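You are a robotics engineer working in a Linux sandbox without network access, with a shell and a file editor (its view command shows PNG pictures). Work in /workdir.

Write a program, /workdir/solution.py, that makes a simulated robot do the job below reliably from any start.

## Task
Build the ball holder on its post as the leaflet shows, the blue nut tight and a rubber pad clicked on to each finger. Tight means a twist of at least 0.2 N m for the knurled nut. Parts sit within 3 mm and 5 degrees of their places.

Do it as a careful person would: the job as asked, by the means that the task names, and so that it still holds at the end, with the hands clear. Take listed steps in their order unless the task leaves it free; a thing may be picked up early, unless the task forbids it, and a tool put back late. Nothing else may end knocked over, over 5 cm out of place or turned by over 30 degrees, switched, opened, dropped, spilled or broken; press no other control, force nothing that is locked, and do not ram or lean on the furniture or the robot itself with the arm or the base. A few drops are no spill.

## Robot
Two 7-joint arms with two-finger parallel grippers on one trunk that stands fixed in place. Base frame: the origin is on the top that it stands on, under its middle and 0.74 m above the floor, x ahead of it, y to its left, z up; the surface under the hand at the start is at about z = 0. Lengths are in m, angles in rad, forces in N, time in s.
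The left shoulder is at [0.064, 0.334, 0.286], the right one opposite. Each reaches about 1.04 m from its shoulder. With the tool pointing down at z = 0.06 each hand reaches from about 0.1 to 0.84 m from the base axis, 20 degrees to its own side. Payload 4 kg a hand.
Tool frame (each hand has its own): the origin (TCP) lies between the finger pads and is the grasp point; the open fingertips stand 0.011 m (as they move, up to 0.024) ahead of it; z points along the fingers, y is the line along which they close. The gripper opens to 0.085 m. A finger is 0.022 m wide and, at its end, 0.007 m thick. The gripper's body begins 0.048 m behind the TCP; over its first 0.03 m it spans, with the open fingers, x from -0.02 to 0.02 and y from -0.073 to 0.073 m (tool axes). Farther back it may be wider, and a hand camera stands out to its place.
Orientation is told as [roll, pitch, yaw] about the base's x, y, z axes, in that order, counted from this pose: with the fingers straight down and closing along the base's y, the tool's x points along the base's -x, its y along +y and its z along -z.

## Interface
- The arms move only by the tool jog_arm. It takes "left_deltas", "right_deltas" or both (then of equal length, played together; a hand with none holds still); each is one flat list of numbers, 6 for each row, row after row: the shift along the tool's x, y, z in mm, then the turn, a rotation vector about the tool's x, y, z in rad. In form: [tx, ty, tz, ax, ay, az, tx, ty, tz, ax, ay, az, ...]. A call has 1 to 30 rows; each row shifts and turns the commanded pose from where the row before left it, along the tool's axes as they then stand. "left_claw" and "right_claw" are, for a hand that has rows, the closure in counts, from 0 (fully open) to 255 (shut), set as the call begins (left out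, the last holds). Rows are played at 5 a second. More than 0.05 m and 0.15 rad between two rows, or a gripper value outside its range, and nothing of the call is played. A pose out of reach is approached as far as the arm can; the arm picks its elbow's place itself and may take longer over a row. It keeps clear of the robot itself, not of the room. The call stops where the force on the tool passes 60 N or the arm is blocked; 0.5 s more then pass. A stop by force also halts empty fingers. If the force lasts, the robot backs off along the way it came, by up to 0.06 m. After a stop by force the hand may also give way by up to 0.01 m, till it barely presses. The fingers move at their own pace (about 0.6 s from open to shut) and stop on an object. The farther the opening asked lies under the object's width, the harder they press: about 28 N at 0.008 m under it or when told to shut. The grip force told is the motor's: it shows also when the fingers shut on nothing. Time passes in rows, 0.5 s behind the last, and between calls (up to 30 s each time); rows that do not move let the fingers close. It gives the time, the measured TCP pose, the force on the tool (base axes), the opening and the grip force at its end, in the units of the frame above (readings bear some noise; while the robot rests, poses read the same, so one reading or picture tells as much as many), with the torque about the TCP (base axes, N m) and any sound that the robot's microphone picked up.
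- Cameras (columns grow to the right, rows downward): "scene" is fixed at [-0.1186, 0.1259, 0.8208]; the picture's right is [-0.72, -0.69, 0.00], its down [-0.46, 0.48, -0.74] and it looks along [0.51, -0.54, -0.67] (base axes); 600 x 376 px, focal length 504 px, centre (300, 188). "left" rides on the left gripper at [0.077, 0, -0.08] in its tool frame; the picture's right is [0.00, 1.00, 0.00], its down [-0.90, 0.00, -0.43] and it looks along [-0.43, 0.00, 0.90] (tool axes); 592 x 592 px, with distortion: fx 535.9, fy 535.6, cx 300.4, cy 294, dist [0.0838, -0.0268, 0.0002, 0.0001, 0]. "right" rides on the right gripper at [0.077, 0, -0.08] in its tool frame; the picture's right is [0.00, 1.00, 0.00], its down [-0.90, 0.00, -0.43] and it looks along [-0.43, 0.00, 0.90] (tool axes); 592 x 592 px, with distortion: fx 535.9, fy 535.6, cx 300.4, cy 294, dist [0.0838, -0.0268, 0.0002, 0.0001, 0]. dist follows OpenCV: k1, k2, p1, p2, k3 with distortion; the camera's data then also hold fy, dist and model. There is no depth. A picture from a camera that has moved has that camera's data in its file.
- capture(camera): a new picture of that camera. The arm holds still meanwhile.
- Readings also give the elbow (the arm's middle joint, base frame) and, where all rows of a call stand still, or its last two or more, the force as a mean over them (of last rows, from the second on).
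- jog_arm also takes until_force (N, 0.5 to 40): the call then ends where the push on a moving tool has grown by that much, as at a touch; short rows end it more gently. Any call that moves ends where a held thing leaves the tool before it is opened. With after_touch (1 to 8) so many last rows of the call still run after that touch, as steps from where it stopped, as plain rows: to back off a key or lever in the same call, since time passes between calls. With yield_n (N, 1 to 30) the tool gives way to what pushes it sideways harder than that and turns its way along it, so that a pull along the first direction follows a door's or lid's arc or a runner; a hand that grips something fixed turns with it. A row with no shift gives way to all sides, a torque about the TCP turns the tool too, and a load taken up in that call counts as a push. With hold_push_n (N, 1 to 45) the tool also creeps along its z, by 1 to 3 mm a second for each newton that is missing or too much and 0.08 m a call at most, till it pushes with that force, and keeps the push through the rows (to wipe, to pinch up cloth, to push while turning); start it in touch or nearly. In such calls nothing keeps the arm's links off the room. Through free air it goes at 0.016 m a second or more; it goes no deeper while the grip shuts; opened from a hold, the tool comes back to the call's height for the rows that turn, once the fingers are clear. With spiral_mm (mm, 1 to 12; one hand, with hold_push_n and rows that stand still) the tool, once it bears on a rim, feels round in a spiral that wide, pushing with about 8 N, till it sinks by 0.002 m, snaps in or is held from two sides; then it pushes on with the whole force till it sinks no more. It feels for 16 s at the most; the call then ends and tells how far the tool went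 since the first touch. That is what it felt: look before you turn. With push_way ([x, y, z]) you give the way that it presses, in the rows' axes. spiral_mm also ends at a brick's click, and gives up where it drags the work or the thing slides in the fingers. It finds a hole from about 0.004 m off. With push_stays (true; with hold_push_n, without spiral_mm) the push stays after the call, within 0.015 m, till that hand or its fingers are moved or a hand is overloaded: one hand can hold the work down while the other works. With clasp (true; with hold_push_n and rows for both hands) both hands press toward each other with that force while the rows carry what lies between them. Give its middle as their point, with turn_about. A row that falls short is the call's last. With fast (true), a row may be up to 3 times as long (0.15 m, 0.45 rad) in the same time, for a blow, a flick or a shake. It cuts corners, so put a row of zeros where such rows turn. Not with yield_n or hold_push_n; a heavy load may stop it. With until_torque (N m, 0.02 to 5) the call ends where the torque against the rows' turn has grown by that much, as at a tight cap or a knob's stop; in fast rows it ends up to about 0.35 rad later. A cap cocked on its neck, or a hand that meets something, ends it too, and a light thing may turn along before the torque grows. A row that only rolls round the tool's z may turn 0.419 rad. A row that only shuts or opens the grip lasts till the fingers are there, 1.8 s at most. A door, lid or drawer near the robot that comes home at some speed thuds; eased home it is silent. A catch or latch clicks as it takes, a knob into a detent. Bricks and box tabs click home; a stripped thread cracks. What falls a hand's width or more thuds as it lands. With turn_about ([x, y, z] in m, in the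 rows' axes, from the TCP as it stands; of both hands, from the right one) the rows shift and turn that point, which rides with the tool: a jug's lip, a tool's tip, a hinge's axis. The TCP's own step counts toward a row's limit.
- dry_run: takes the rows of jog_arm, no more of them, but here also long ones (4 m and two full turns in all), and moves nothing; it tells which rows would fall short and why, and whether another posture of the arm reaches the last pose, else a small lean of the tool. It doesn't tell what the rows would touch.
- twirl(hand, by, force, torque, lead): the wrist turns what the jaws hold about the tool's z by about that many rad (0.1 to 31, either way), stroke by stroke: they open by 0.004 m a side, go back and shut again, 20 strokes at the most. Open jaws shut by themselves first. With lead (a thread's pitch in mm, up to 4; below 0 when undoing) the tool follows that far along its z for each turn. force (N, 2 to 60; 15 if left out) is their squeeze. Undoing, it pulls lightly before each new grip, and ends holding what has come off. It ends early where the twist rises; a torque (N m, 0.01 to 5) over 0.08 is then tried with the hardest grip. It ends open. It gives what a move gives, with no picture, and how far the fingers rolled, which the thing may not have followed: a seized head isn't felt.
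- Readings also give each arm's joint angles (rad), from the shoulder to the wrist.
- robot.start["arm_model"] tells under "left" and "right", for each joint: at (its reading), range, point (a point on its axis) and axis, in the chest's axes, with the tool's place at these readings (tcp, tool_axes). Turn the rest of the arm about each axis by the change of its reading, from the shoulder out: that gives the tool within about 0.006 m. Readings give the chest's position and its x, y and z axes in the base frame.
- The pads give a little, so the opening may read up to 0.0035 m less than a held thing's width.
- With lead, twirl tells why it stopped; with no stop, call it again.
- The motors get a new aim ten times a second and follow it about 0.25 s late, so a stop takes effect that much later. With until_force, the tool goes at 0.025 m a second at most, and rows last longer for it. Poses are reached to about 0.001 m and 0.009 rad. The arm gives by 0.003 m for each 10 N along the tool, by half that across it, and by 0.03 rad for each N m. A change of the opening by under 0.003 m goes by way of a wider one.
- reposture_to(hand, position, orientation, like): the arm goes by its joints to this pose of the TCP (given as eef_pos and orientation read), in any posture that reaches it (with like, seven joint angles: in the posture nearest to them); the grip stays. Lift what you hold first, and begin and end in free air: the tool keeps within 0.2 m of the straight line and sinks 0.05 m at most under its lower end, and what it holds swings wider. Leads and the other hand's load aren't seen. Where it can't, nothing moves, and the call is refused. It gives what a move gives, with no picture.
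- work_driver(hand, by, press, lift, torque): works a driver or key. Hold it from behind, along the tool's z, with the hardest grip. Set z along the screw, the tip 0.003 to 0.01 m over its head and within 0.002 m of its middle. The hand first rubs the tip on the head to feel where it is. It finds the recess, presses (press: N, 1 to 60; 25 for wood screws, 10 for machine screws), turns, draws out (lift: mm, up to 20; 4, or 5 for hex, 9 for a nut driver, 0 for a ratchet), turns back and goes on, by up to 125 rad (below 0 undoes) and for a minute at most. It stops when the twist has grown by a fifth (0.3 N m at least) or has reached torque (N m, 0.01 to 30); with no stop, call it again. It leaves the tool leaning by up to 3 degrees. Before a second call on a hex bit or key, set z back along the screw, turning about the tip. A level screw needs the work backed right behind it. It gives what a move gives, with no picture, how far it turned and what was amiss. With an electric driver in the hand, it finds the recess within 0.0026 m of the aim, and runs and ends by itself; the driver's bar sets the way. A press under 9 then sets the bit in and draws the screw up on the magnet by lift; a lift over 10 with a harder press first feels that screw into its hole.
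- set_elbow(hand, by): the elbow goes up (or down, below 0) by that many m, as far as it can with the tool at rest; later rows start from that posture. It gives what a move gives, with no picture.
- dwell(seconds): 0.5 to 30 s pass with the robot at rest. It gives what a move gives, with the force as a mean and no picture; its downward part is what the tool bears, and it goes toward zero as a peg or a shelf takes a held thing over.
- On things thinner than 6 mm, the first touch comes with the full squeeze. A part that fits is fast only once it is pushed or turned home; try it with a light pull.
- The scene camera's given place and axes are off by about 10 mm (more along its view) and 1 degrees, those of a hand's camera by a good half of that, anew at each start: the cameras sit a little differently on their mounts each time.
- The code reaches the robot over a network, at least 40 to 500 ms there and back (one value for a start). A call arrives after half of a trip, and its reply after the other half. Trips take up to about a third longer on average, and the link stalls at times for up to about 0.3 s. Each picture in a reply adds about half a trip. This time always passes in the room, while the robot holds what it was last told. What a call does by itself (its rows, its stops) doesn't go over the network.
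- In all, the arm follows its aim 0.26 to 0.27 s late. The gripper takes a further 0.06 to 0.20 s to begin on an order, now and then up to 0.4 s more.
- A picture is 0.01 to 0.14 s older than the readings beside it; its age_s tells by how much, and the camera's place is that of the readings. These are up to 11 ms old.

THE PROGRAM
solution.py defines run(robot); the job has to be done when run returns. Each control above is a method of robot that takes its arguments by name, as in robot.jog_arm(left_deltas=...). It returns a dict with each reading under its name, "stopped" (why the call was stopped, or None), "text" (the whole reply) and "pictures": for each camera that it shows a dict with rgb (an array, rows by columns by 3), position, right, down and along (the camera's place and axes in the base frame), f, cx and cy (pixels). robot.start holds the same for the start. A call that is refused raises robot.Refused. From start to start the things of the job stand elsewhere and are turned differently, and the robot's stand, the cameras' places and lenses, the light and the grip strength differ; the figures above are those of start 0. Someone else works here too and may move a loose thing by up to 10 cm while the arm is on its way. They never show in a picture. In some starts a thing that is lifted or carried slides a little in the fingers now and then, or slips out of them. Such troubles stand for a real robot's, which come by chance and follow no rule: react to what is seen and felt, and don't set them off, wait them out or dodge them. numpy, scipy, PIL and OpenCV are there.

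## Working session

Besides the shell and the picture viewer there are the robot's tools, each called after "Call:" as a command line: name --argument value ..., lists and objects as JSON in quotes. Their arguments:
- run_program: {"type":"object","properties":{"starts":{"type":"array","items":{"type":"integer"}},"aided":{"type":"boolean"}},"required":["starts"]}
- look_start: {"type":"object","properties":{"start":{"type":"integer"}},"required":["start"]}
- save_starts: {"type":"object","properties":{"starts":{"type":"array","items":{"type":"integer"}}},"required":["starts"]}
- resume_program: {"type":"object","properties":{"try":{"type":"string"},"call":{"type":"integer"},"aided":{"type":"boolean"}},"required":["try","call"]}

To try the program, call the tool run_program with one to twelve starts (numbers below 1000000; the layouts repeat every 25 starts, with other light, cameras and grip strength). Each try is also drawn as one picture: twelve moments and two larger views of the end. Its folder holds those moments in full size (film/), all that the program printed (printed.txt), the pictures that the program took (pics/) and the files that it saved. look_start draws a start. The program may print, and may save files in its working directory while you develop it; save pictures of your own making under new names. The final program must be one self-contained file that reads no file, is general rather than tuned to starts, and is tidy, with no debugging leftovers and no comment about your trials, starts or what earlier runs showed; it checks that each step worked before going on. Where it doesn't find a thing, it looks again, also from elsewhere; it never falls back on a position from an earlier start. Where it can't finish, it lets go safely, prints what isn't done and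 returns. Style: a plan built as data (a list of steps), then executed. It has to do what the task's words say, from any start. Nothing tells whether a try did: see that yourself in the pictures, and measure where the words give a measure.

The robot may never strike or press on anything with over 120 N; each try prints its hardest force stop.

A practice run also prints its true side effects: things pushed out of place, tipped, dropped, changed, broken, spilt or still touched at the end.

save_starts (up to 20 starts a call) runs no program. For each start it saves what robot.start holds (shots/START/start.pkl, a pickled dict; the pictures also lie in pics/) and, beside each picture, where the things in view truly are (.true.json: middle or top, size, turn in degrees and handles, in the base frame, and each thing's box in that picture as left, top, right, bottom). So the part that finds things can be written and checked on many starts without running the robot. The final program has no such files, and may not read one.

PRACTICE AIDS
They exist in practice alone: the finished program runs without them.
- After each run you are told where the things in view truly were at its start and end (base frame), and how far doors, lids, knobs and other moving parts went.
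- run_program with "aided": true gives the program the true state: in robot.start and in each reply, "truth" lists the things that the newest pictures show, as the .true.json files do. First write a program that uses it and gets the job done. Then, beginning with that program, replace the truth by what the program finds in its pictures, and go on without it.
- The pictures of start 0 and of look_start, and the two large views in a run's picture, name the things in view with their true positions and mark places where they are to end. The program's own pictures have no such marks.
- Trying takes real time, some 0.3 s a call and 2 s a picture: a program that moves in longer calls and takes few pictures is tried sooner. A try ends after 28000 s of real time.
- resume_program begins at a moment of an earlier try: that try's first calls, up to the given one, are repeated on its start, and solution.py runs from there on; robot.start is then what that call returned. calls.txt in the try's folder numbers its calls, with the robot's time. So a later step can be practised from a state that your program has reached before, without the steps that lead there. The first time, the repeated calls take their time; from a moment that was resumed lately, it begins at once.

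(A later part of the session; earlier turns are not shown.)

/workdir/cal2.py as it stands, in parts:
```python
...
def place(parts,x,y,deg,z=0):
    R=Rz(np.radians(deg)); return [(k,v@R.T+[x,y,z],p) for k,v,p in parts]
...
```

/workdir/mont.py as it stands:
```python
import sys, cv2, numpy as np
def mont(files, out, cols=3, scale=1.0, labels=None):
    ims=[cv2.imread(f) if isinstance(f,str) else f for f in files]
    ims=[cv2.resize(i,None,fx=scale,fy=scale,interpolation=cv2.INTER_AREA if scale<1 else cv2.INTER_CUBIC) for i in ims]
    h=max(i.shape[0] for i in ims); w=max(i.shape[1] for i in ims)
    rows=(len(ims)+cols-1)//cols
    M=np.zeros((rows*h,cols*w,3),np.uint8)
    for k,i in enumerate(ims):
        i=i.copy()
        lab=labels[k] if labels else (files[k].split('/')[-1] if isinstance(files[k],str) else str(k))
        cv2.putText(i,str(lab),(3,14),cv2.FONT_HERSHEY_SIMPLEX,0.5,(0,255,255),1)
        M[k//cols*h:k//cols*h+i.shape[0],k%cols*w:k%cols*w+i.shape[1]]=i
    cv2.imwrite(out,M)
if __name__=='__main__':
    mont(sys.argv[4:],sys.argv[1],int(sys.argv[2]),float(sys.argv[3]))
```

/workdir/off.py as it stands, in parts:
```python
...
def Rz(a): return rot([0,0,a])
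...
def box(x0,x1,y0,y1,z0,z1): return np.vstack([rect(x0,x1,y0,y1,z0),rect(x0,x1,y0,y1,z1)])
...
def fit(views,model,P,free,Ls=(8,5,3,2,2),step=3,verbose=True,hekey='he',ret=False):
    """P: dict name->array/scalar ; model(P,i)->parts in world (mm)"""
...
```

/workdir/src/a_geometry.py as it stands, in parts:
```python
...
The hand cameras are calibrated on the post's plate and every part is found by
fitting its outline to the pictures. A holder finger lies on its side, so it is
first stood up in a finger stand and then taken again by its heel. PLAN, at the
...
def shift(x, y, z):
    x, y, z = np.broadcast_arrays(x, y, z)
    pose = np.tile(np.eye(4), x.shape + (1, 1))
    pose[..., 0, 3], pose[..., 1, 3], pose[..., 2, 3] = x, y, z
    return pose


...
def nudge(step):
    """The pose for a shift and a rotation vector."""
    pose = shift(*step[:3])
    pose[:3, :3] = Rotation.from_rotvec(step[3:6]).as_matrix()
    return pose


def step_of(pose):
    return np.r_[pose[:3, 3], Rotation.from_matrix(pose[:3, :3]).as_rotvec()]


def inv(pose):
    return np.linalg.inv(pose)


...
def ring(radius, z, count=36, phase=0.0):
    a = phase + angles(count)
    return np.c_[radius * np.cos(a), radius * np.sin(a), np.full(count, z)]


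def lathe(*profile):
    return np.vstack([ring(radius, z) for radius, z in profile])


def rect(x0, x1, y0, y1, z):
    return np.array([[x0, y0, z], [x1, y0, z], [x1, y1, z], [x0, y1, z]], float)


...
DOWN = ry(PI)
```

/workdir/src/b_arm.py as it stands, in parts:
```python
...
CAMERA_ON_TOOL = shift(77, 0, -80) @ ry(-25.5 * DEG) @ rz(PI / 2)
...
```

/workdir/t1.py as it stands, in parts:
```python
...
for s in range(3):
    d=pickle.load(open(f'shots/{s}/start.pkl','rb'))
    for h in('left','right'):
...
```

View /workdir/view/a.png

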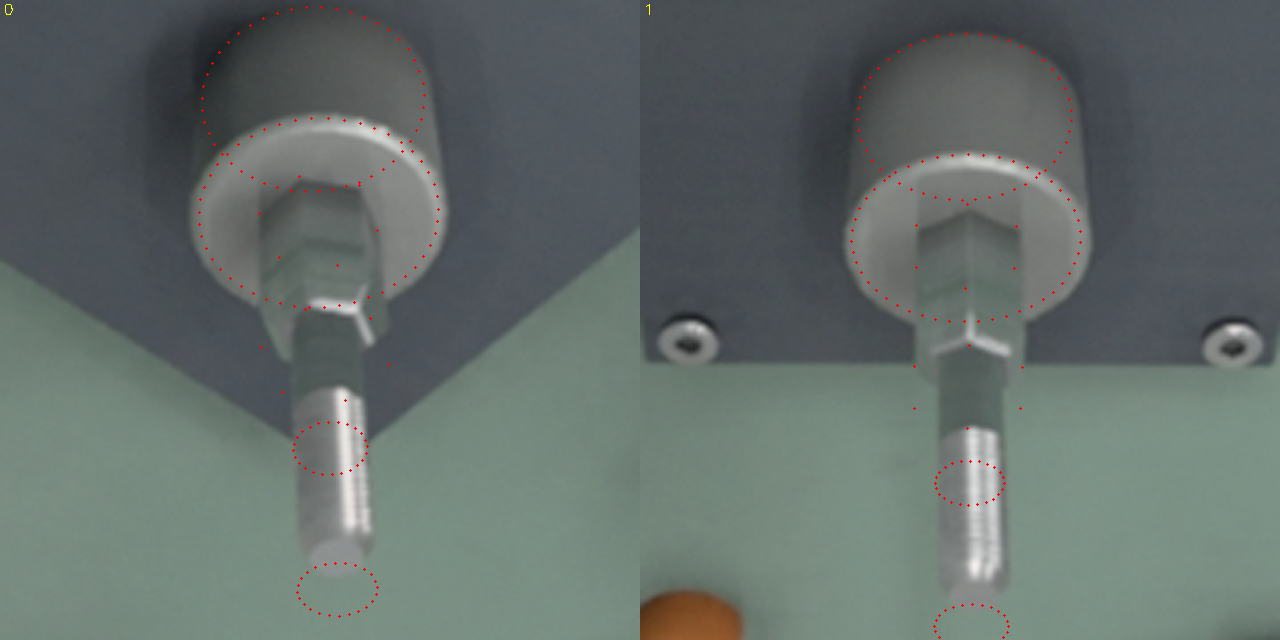

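```bash
cd /workdir
cat > t2.py <<'E'
import pickle,numpy as np,cv2
exec(open('src/a_geometry.py').read()); exec(open('src/b_arm.py').read())
L=pickle.load(open('runs/005_start1/log.pkl','rb'))
np.set_printoptions(precision=2,suppress=True,linewidth=150)
for l in L[::2]:
    p=l['pic']; r=l['read']
    T=shift(*(1000*np.array(r['right_eef_pos']))); T[:3,:3]=Rotation.from_euler('xyz',r['right_orientation']).as_matrix(); T=T@DOWN
    C=shift(*(1000*np.array(p['position']))); C[:3,:3]=Rotation.from_matrix(np.array([p['right'],p['down'],p['along']]).T).as_matrix()
    s=step_of(inv(T)@C@inv(CAMERA_ON_TOOL))
    Lg=np.log(cv2.GaussianBlur(p['rgb'].astype(np.float32),(0,0),0.8)+4); t=np.dstack([Lg[...,1]-(Lg[...,0]+Lg[...,2])/2,Lg[...,2]-Lg[...,0],Lg.mean(2)])
    g=t[...,0]; top=np.percentile(g[t[...,2]>3.7],90); m=(abs(g-top)<0.04)&(t[...,2]>3.7)
    print(s[:3],s[3:]*1000,np.median(t[m],0),np.percentile(t[m][:,2],[5,95]),r['right_eef_pos'],r['right_orientation'],p['position'],p.get('age_s'))
print({k:v for k,v in p.items() if k!='rgb'})
E
python t2.py; cat runs/006_start2/calls.txt | head -20; cat runs/006_start2/printed.txt | head -30 | cut -c1-250
```

```text
[ 1.92 -0.59  0.31] [-0.73 -0.03  0.61] [0.16 0.08 4.49] [4.22 4.61] [0.2848, 0.0198, 0.1853] [-0.004, 0.009, 0.004] [0.21 0.02 0.27] 0.044
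[ 1.51 -0.43  0.4 ] [ 1.06 -0.64  0.05] [0.16 0.08 4.51] [4.2  4.69] [0.2412, 0.0215, 0.1573] [0.002, -0.338, -0.002] [0.14 0.02 0.21] 0.043
[ 1.42 -0.11  0.24] [1.3  1.23 1.13] [0.16 0.08 4.56] [4.25 4.7 ] [0.2897, 0.0736, 0.1543] [0.004, -0.252, -1.047] [0.24 0.16 0.21] 0.03
[ 1.09 -0.16  0.31] [-0.69 -0.81 -0.01] [0.16 0.08 4.63] [4.34 4.77] [0.3461, 0.0668, 0.169] [0.0, -0.164, -2.091] [0.39 0.15 0.23] 0.022
[2.08 0.54 0.42] [0.93 1.37 1.53] [0.15 0.08 4.58] [4.31 4.74] [0.3675, 0.0195, 0.1809] [0.0, -0.072, 3.142] [0.45 0.02 0.25] 0.043
[2.19 0.31 0.45] [ 1.05  0.94 -0.68] [0.15 0.08 4.55] [4.24 4.75] [0.2994, 0.0207, 0.1869] [0.0, 0.356, 3.136] [0.35 0.02 0.29] 0.016
[ 1.86 -0.04  0.27] [ 0.16 -0.84 -0.05] [0.15 0.08 4.67] [4.25 4.8 ] [0.2889, 0.1205, 0.142] [0.0, 0.264, -1.566] [0.29 0.18 0.24] 0.017
[ 2.2  -0.76  0.23] [-0.2  -0.39  1.51] [0.15 0.08 4.58] [4.23 4.74] [0.31, 0.1357, 0.1001] [0.0, 0.274, -0.003] [0.26 0.14 0.2 ] 0.033
[ 1.69 -0.75  0.1 ] [ 0.85 -0.72  1.02] [0.16 0.08 4.55] [4.31 4.69] [0.4793, 0.0799, 0.0834] [0.0, -0.162, 0.0] [0.39 0.08 0.15] 0.046
[ 1.88 -0.02  0.21] [-0.31  0.02 -0.13] [0.15 0.08 4.65] [4.31 4.82] [0.4824, 0.0468, 0.0754] [0.005, 0.412, -1.744] [0.49 0.09 0.18] 0.03
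[ 2.13 -0.2   0.26] [-0.71  0.85  0.93] [0.15 0.07 4.61] [4.41 4.7 ] [0.4782, -0.0289, 0.0679] [0.004, 0.41, 0.0] [ 0.44 -0.03  0.17] 0.031
[ 2.01 -0.73  0.39] [-0.49  0.36  1.19] [0.15 0.07 4.63] [4.16 4.75] [0.4218, -0.1942, 0.1078] [-0.003, 0.407, 0.004] [ 0.38 -0.19  0.21] 0.028
[ 1.35 -0.38  0.05] [0.73 0.78 0.54] [0.16 0.08 4.54] [4.16 4.72] [0.3888, -0.1829, 0.111] [0.002, -0.074, -1.394] [ 0.37 -0.1   0.18] 0.022
[1.1  0.24 0.77] [0.14 0.54 0.73] [0.16 0.08 4.63] [4.31 4.75] [0.2613, -0.1051, 0.0721] [-0.005, -0.339, -2.091] [ 0.31 -0.02  0.12] 0.028
[ 1.27 -0.1   0.28] [-0.1   0.08  0.12] [0.15 0.07 4.57] [4.31 4.72] [0.1768, -0.1867, 0.0812] [0.0, -0.253, -2.621] [ 0.26 -0.14  0.14] 0.025
{'position': array([ 0.26, -0.14,  0.14]), 'right': array([ 0.5 , -0.87,  0.  ]), 'down': array([-0.66, -0.38,  0.64]), 'along': array([-0.56, -0.32, -0.77]), 'f': 535.9, 'cx': 300.4, 'cy': 294.0, 'fy': 535.6, 'dist': array([ 0.08, -0.03,  0.  ,  0.  ,  0.  ]), 'model': 'radial', 'age_s': 0.025}
1 3.8 s jog_arm
2 5.6 s reposture_to
3 13.6 s reposture_to
4 19.6 s reposture_to
5 28.9 s reposture_to
6 30.3 s jog_arm
7 31.4 s jog_arm
8 32.5 s jog_arm
9 33.6 s jog_arm
10 34.8 s jog_arm
11 35.9 s jog_arm
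12 37.0 s jog_arm
13 38.8 s jog_arm
14 39.7 s jog_arm
15 40.6 s jog_arm
16 41.5 s jog_arm
17 42.5 s jog_arm
18 43.4 s jog_arm
19 44.3 s jog_arm
20 45.2 s jog_arm
wall 1797961621.75283
left t 3.8 err [-0.1  0.5  1.4] [-0.005 -0.003 -0.   ] q [-1.599, 0.475, -1.785, 1.625, 0.461, 1.616, 2.953] F [0.9, 0.2, -0.3] []
left t 3.8 wall 3.5 [ 444.1 -118.   304.7] [0.0, 0.0, 0.0] [0.122, 0.375, -0.553, 1.463, 0.197, 1.36, 2.456] 0.0851
repo t 5.6 wall 5.1 [349.8 -99.9 249.5] [-0.002, 0.0, -0.002] [0.443, 0.227, -0.276, 1.806, 0.068, 1.121, 2.396] 0.0851
[]
repo t 13.6 wall 12.3 [ 349.5 -100.   249.4] [0.0, -0.004, -2.497] [0.625, 0.215, -0.052, 1.812, 0.01, 1.121, -0.035] 0.0851
[]
repo t 19.6 wall 17.7 [ 350.  -100.1  249.6] [-0.002, 0.0, 2.002] [0.677, 0.209, 0.012, 1.817, -0.003, 1.114, -1.805] 0.0851
[]
repo t 28.9 wall 26.1 [ 350.2 -100.   200.3] [0.002, -0.002, -1.002] [0.052, 0.387, -0.819, 1.894, 0.337, 1.0, 1.122] 0.0851
[]
claw 60 t 30.3 wall 27.6 [ 350.3 -100.   200.2] [0.002, -0.002, -1.002] [0.052, 0.387, -0.819, 1.894, 0.337, 1.0, 1.122] 0.065
claw 120 t 31.4 wall 28.6 [ 350.2 -100.   200.2] [0.002, -0.002, -1.002] [0.052, 0.387, -0.819, 1.894, 0.337, 1.0, 1.122] 0.0451
claw 160 t 32.5 wall 29.5 [ 350.2 -100.   200.2] [0.002, -0.002, -1.002] [0.052, 0.387, -0.819, 1.894, 0.337, 1.0, 1.122] 0.0321
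claw 190 t 33.6 wall 30.4 [ 350.2 -100.   200.2] [0.002, -0.002, -1.002] [0.052, 0.387, -0.819, 1.894, 0.337, 1.0, 1.122] 0.0222
claw 210 t 34.8 wall 31.3 [ 350.2 -100.   200.2] [0.002, -0.002, -1.002] [0.052, 0.387, -0.819, 1.894, 0.337, 1.0, 1.122] 0.0152
claw 225 t 35.9 wall 32.8 [ 350.2 -100.   200.2] [0.002, -0.002, -1.002] [0.052, 0.387, -0.819, 1.894, 0.337, 1.0, 1.122] 0.01
claw 255 t 37.0 wall 33.8 [ 350.2 -100.   200.2] [0.002, -0.002, -1.002] [0.052, 0.387, -0.819, 1.894, 0.337, 1.0, 1.122] 0.0001
claw 0 t 38.8 wall 35.3 [ 350.3 -100.   200.1] [0.002, -0.002, -1.002] [0.052, 0.387, -0.819, 1.894, 0.337, 1.0, 1.122] 0.0847
[1, 0, 0] t 39.7 wall 36.1 [349.7 -99.1 200.2] [0.002, -0.002, -1.002] [0.056, 0.387, -0.819, 1.894, 0.337, 1.0, 1.119] 0.0847
[1, 0, 0] t 40.6 wall 36.8 [348.7 -98.5 200. ] [0.002, -0.001, -1.0] [0.058, 0.387, -0.819, 1.895, 0.337, 1.0, 1.117] 0.0847
[1, 0, 0] t 41.5 wall 38.1 [348.8 -96.9 200.1] [0.002, -0.001, -1.0] [0.063, 0.389, -0.819, 1.892, 0.339, 1.002, 1.112] 0.0847
[1, 0, 0] t 42.5 wall 38.8 [348.  -96.3 199.9] [0.002, -0.001, -1.0] [0.065, 0.389, -0.819, 1.894, 0.339, 1.0, 1.11] 0.0847
[-1, 0, 0] t 43.4 wall 39.6 [348.7 -97.3 200. ] [0.003, -0.002, -1.002] [0.061, 0.389, -0.819, 1.892, 0.339, 1.0, 1.114] 0.0847
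[-1, 0, 0] t 44.3 wall 40.4 [348.8 -98.6 199.9] [0.002, -0.002, -1.002] [0.056, 0.387, -0.819, 1.895, 0.337, 1.0, 1.117] 0.0847
[-1, 0, 0] t 45.2 wall 41.2 [349.8 -99.3 199.9] [0.003, -0.002, -1.002] [0.054, 0.387, -0.819, 1.894, 0.337, 1.0, 1.119] 0.0847
[-1, 0, 0] t 46.2 wall 41.9 [349.6 -99.2 199.8] [0.002, -0.002, -1.002] [0.056, 0.387, -0.819, 1.894, 0.337, 1.0, 1.119] 0.0847
[0, 1, 0] t 47.1 wall 43.3 [350.5 -99.9 199.7] [0.003, -0.002, -1.002] [0.052, 0.387, -0.819, 1.894, 0.337, 1.0, 1.122] 0.0847
[0, 1, 0] t 48.0 wall 44.1 [351.4 -98.7 199.8] [0.002, -0.002, -1.002] [0.056, 0.391, -0.817, 1.888, 0.339, 1.002, 1.121] 0.0847
[0, 1, 0] t 49.0 wall 44.9 [352.1 -97.9 199.8] [0.002, -0.002, -1.002] [0.059, 0.393, -0.815, 1.887, 0.34, 1.004, 1.119] 0.0847
```

```bash
cd /workdir && cat > t2.py <<'E'
import pickle,numpy as np,cv2
from scipy.optimize import least_squares
exec(open('src/a_geometry.py').read()); exec(open('src/b_arm.py').read())
L=pickle.load(open('runs/005_start1/log.pkl','rb'))
np.set_printoptions(precision=2,suppress=True,linewidth=150)
def TC(p,r,h='right'):
    T=shift(*(1000*np.array(r[h+'_eef_pos']))); T[:3,:3]=Rotation.from_euler('xyz',r[h+'_orientation']).as_matrix(); T=T@DOWN
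    C=shift(*(1000*np.array(p['position']))); C[:3,:3]=Rotation.from_matrix(np.array([p['right'],p['down'],p['along']]).T).as_matrix()
    return T,C
D=[TC(l['pic'],l['read']) for l in L]
k=np.array([1,1,1,1e-3,1e-3,1e-3])
def res(x): return np.concatenate([step_of(inv(nudge(x[6:]*k)@T@nudge(x[:6]*k))@C@inv(CAMERA_ON_TOOL))/k for T,C in D])
s=least_squares(res,np.zeros(12)); print(s.x); print(res(s.x).reshape(-1,6).std(0)); print(res(s.x).reshape(-1,6)[:10])
for s in range(0,25,2):
    d=pickle.load(open(f'shots/{s}/start.pkl','rb'))
    print(s,*[step_of(inv(T)@C@inv(CAMERA_ON_TOOL))/k for T,C in (TC(d['pictures'][h],d,h) for h in('left','right'))])
print(repr(L[0]['pic']['position'].tolist()),L[0]['pic']['right'].tolist())
E
python t2.py
```

```text
[ 1.87 -0.05  1.08  0.28  0.19 -0.5   0.03 -0.12  0.66  0.06 -0.35 -1.03]
[0.17 0.18 0.14 0.57 0.59 0.62]
[[ 0.04 -0.11 -0.01 -0.94  0.12  0.07]
 [ 0.01 -0.16  0.07 -0.36 -0.43 -0.27]
 [-0.1  -0.    0.02  0.49 -0.48 -0.44]
 [-0.16  0.04  0.15  0.   -0.76 -0.76]
 [ 0.13  0.11 -0.19  1.09  1.16  0.54]
 [-0.26 -0.08 -0.21 -0.49  0.59 -0.92]
 [-0.25 -0.39 -0.06 -0.87 -1.23 -0.58]
 [-0.2   0.13 -0.19 -0.94 -0.05 -0.55]
 [ 0.28  0.09  0.13  0.52  0.83  1.  ]
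 [ 0.24  0.16  0.35  0.01  0.35  0.35]]
0 [ 0.19 -0.34 -0.41 -0.67 -0.12  1.17] [-0.62 -0.09 -0.22 -0.8  -0.25  0.72]
2 [-0.    0.39 -0.41  1.12  1.22 -1.  ] [ 0.01  0.2  -0.3   1.17  1.31 -1.26]
4 [ 0.19  0.39 -0.21 -0.42  1.13 -0.23] [ 0.32 -0.25 -0.18  0.68  2.24 -1.3 ]
6 [-0.25  0.42 -0.35 -1.18 -0.65 -0.32] [-0.05 -0.05 -0.35 -0.82 -0.65  0.17]
8 [ 0.52  0.6  -0.48  0.78  0.24  0.54] [ 0.1  -0.47 -0.5   0.62  0.02  0.25]
10 [-0.69  0.12 -0.39 -0.15  0.15  1.16] [ 0.24  0.8  -0.66 -1.17  0.46  1.21]
12 [ 0.48 -0.75 -0.52 -0.38  1.79  0.39] [-0.47 -0.27 -0.87  0.19  0.33  1.98]
14 [-0.42  0.6  -0.32  1.03 -0.21  1.5 ] [ 0.39 -0.15 -0.61  0.67 -0.12  1.2 ]
16 [ 0.98 -0.04 -0.52 -0.3   1.04  0.88] [-0.38 -0.59 -0.57 -0.6   2.33 -0.24]
18 [-0.52  0.02 -0.22  0.74  1.    0.26] [ 0.18  0.34 -0.62  0.4   1.    0.3 ]
20 [ 0.47  0.07 -0.53  0.5  -0.43 -0.1 ] [-0.31 -0.29 -0.31 -0.19 -0.07 -0.88]
22 [-0.32 -0.35 -0.32 -0.48  0.75 -0.21] [-0.66  0.33 -0.56  0.13  2.56 -0.47]
24 [ 0.53  0.58 -0.17 -0.99  0.42 -0.06] [ 0.25 -0.2  -0.45 -1.07  0.69 -0.13]
[0.2066, 0.0192, 0.2657] [-0.0034, 1.0, -0.0033]
```

```bash
cd /workdir && cat > t3.py <<'E'
from cal2 import *
import copy
g={}; exec(open('src/a_geometry.py').read()+open('src/b_arm.py').read(),g)
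np.set_printoptions(precision=2,suppress=True,linewidth=150)
P0=pickle.load(open('P2.pkl','rb'))
def hub(P):
    parts=[('hull',lathe([(P['hr'],0),(P['hr'],P['hh']-1),(P['hr']-1,P['hh'])]),2),('loop',ring(P['hx']/np.sqrt(3),P['hh'],6,a0=np.pi/6),1.01)]
    for k in range(6): parts.append(('loop',rect(P['hc']-P['hs']/2,P['hc']+P['hs']/2,-P['ht']/2,P['ht']/2,P['hh'])@Rz(k*np.pi/3).T,1.01))
    return place(parts,*P['hp'])
def stand(P):
    a,b=P['sa'],P['sb']; h=P['ss']/2; t=P['st']/2
    parts=[('hull',box(-a,a,-b,b,0,P['sz']),2)]
    for k in(-1,0,1): parts.append(('loop',rect(P['sc']-h,P['sc']+h,k*P['sp']-t,k*P['sp']+t,P['sz']),1.01))
    return place(parts,*P['stp'])
use=[(i,plate) for i in range(12)]+[(i,hub) for i in (3,6,7,11,12,13,14)]+[(i,stand) for i in (11,22,23,24)]
for mode in ('told','read','mix'):
    W=[]
    for l,v in zip(L,VS):
        v=copy.copy(v); r=l['read']
        T=np.eye(4); T[:3,3]=1000*np.array(r['right_eef_pos']); T[:3,:3]=Rot.from_euler('xyz',r['right_orientation']).as_matrix(); T=T@g['DOWN']
        if mode=='mix': T[:3,:3]=v.R@g['CAMERA_ON_TOOL'][:3,:3].T
        C=T@g['CAMERA_ON_TOOL']@g['shift'](0,-1.9,0)
        if mode!='told': v.R,v.c=C[:3,:3],C[:3,3]
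        W.append(v)
    vs=[W[i] for i,_ in use]; model=lambda P,i: use[i][1](P)
    P=fit(vs,model,dict(P0),['he','pp','hp','stp'],Ls=(6,4,3),step=6,verbose=False)
    print(mode); P=fit(vs,model,P,['he','pp','hp','stp','ph','hh','sz'],Ls=(3,2),step=6)
    e=[]
    for (i,f),v in zip(use,vs):
        k={plate:'pp',hub:'hp',stand:'stp'}[f]
        Q=fit([v],lambda P,i:f(P),P,[k],Ls=(3,2),step=4,verbose=False); e.append(Q[k]-P[k])
    print('scatter',np.std(e,0),np.abs(e).max(0))
E
python t3.py
```

```text
told
med res per view [0.38, 0.5, 0.47, 0.32, 0.41, 0.24, 0.67, 0.3, 0.37, 0.58, 0.32, 0.34, 0.15, 0.36, 0.11, 0.25, 0.12, 0.44, 0.23, 0.31, 0.25, 0.37, 0.23]
he [-6.79  9.2  -4.2   1.    0.41 -8.1 ] +- 0.1; pp [315.13  19.36  -0.03] +- 0.01; hp [ 288.29  135.44 -113.  ] +- 0.02; stp [ 389.93 -195.4    -0.09] +- 0.01; ph 8.36 +- 0.03; hh 27.01 +- 0.03; sz 22.64 +- 0.02; 
scatter [0.19 0.21 0.08] [0.66 0.89 0.32]
read
med res per view [0.41, 0.5, 0.48, 0.28, 0.53, 0.25, 0.41, 0.56, 0.43, 0.61, 0.4, 0.32, 0.28, 0.14, 0.26, 0.22, 0.32, 0.34, 0.23, 0.36, 0.4, 0.31, 0.27]
he [-7.46  8.78 -3.88 -0.07  2.69 -9.3 ] +- 0.1; pp [315.02  19.83   0.08] +- 0.01; hp [ 288.18  135.83 -112.9 ] +- 0.02; stp [ 390.01 -195.      0.06] +- 0.01; ph 7.79 +- 0.03; hh 26.24 +- 0.03; sz 21.82 +- 0.02; 
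scatter [0.18 0.19 0.08] [0.56 0.54 0.3 ]
mix
med res per view [0.37, 0.53, 0.41, 0.33, 0.46, 0.26, 0.42, 0.41, 0.4, 0.56, 0.27, 0.39, 0.23, 0.19, 0.18, 0.39, 0.56, 0.37, 0.25, 0.36, 0.38, 0.35, 0.28]
he [-7.37  8.83 -4.14 -0.04  2.41 -9.31] +- 0.1; pp [315.1   19.87   0.07] +- 0.01; hp [ 288.24  135.84 -112.94] +- 0.02; stp [ 389.97 -194.91    0.03] +- 0.01; ph 7.89 +- 0.03; hh 26.31 +- 0.03; sz 22.03 +- 0.02; 
scatter [0.16 0.19 0.07] [0.42 0.69 0.28]
```

```bash
cd /workdir && df -h . | tail -1
cat > t2.py <<'E'
import json,glob,numpy as np,pickle
np.set_printoptions(precision=0,suppress=True,linewidth=170)
for s in range(25):
    T={}
    for c in('scene','left','right'):
        for th in json.load(open(f'shots/{s}/pics/000_{c}.true.json'))['things']:
            T[th['name'],tuple(th['centre'])]=th
    from collections import Counter
    P=np.array([k[1] for k in T if k[0] in('holder hub','holder finger','clamp disc','knurled nut','rubber pad')])*1000
    d=pickle.load(open(f'shots/{s}/start.pkl','rb'))
    print(s,len(P),P.min(0)[:2],P.max(0)[:2],[np.array(k[1][:2])*1000 for k in T if k[0]=='finger stand'],np.array(d['left_eef_pos'])*1000,np.array(d['right_eef_pos'])*1000, {k[0] for k in T}-{'holder hub','holder finger','clamp disc','knurled nut','rubber pad','finger stand'})
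E
python t2.py | sed 's/array//g'; python mont.py view/a.png 3 0.8 shots/{2,3,5,8,12,20}/pics/000_scene.png
```

```text
/dev/vda        252G  1.6G   80G   2% /
0 15 [  61. -834.] [ 555. -177.] [] [459. -32. 384.] [  62. -677.  362.] {'air coupling'}
1 15 [ 106. -314.] [489. 380.] [([ 390., -195.])] [360. 110. 373.] [ 426. -174.  328.] set()
2 15 [ 120. -401.] [482. 282.] [([ 390., -195.])] [404. 220. 366.] [ 444. -118.  305.] set()
3 13 [ 123. -247.] [573. 382.] [([ 399., -224.]), ([390., 235.])] [458.  38. 384.] [ 373. -269.  326.] {'leaflet'}
4 15 [ 108. -301.] [518. 337.] [([ 390., -195.])] [370.  68. 367.] [ 393. -240.  371.] set()
5 14 [  83. -345.] [516. 226.] [([ 390., -195.]), ([390., 235.])] [426. 173. 314.] [ 442. -127.  299.] set()
6 15 [ 143. -423.] [458. 218.] [] [540.  54. 315.] [ 428. -478.  348.] {'parts bin'}
7 13 [  41. -362.] [437. 215.] [([324.,  84.])] [542.  37. 324.] [ 446. -456.  383.] {'leaflet', 'parts bin'}
8 15 [  91. -754.] [ 497. -122.] [([ 353., -670.])] [460. -18. 385.] [ 166. -662.  318.] set()
9 15 [  94. -831.] [ 474. -202.] [] [454. -70. 384.] [  62. -677.  384.] {'air coupling'}
10 14 [ 170. -692.] [530. -99.] [([ 383., -716.])] [460.  -3. 385.] [ 412. -596.  329.] {'leaflet'}
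11 14 [ 142. -292.] [510. 276.] [([ 390., -195.])] [543.   0. 309.] [ 361. -285.  357.] {'leaflet'}
12 13 [ 173. -175.] [498. 410.] [] [503. 384. 277.] [453. -78. 364.] {'air coupling', 'parts bin'}
13 13 [ 135. -309.] [508. 364.] [([390., 235.])] [431. 331. 320.] [376.  -3. 380.] {'air coupling', 'parts bin'}
14 15 [  95. -870.] [ 472. -135.] [] [458. -43. 385.] [ 168. -663.  329.] {'air coupling'}
15 15 [ 141. -253.] [511. 406.] [([ 390., -195.])] [462. 286. 343.] [ 432. -156.  318.] set()
16 13 [  54. -393.] [439. 316.] [([ 276., -290.])] [459.  24. 361.] [ 407. -361.  316.] {'leaflet', 'parts bin'}
17 15 [  89. -323.] [529. 348.] [] [417. 469. 355.] [376.  -2. 300.] {'air coupling'}
18 15 [  45. -339.] [443. 249.] [] [420. 188. 313.] [ 428. -167.  356.] {'leaflet'}
19 15 [  93. -871.] [458. -99.] [] [456. -57. 385.] [  62. -676.  348.] {'air coupling'}
20 14 [  78. -329.] [454. 351.] [([390., 235.]), ([ 390., -195.])] [423. 179. 310.] [ 425. -176.  370.] set()
21 14 [  23. -291.] [412. 194.] [] [438. 141. 292.] [ 476. -263.  323.] {'leaflet', 'parts bin'}
22 15 [  68. -349.] [501. 403.] [] [449. 307. 351.] [536. -89. 276.] {'leaflet'}
23 14 [  40. -257.] [467. 429.] [([ 336., -199.])] [442. 318. 380.] [372. -58. 316.] {'leaflet'}
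24 15 [ 108. -804.] [ 515. -136.] [] [542. -45. 295.] [  68. -805.  292.] {'parts bin'}
```

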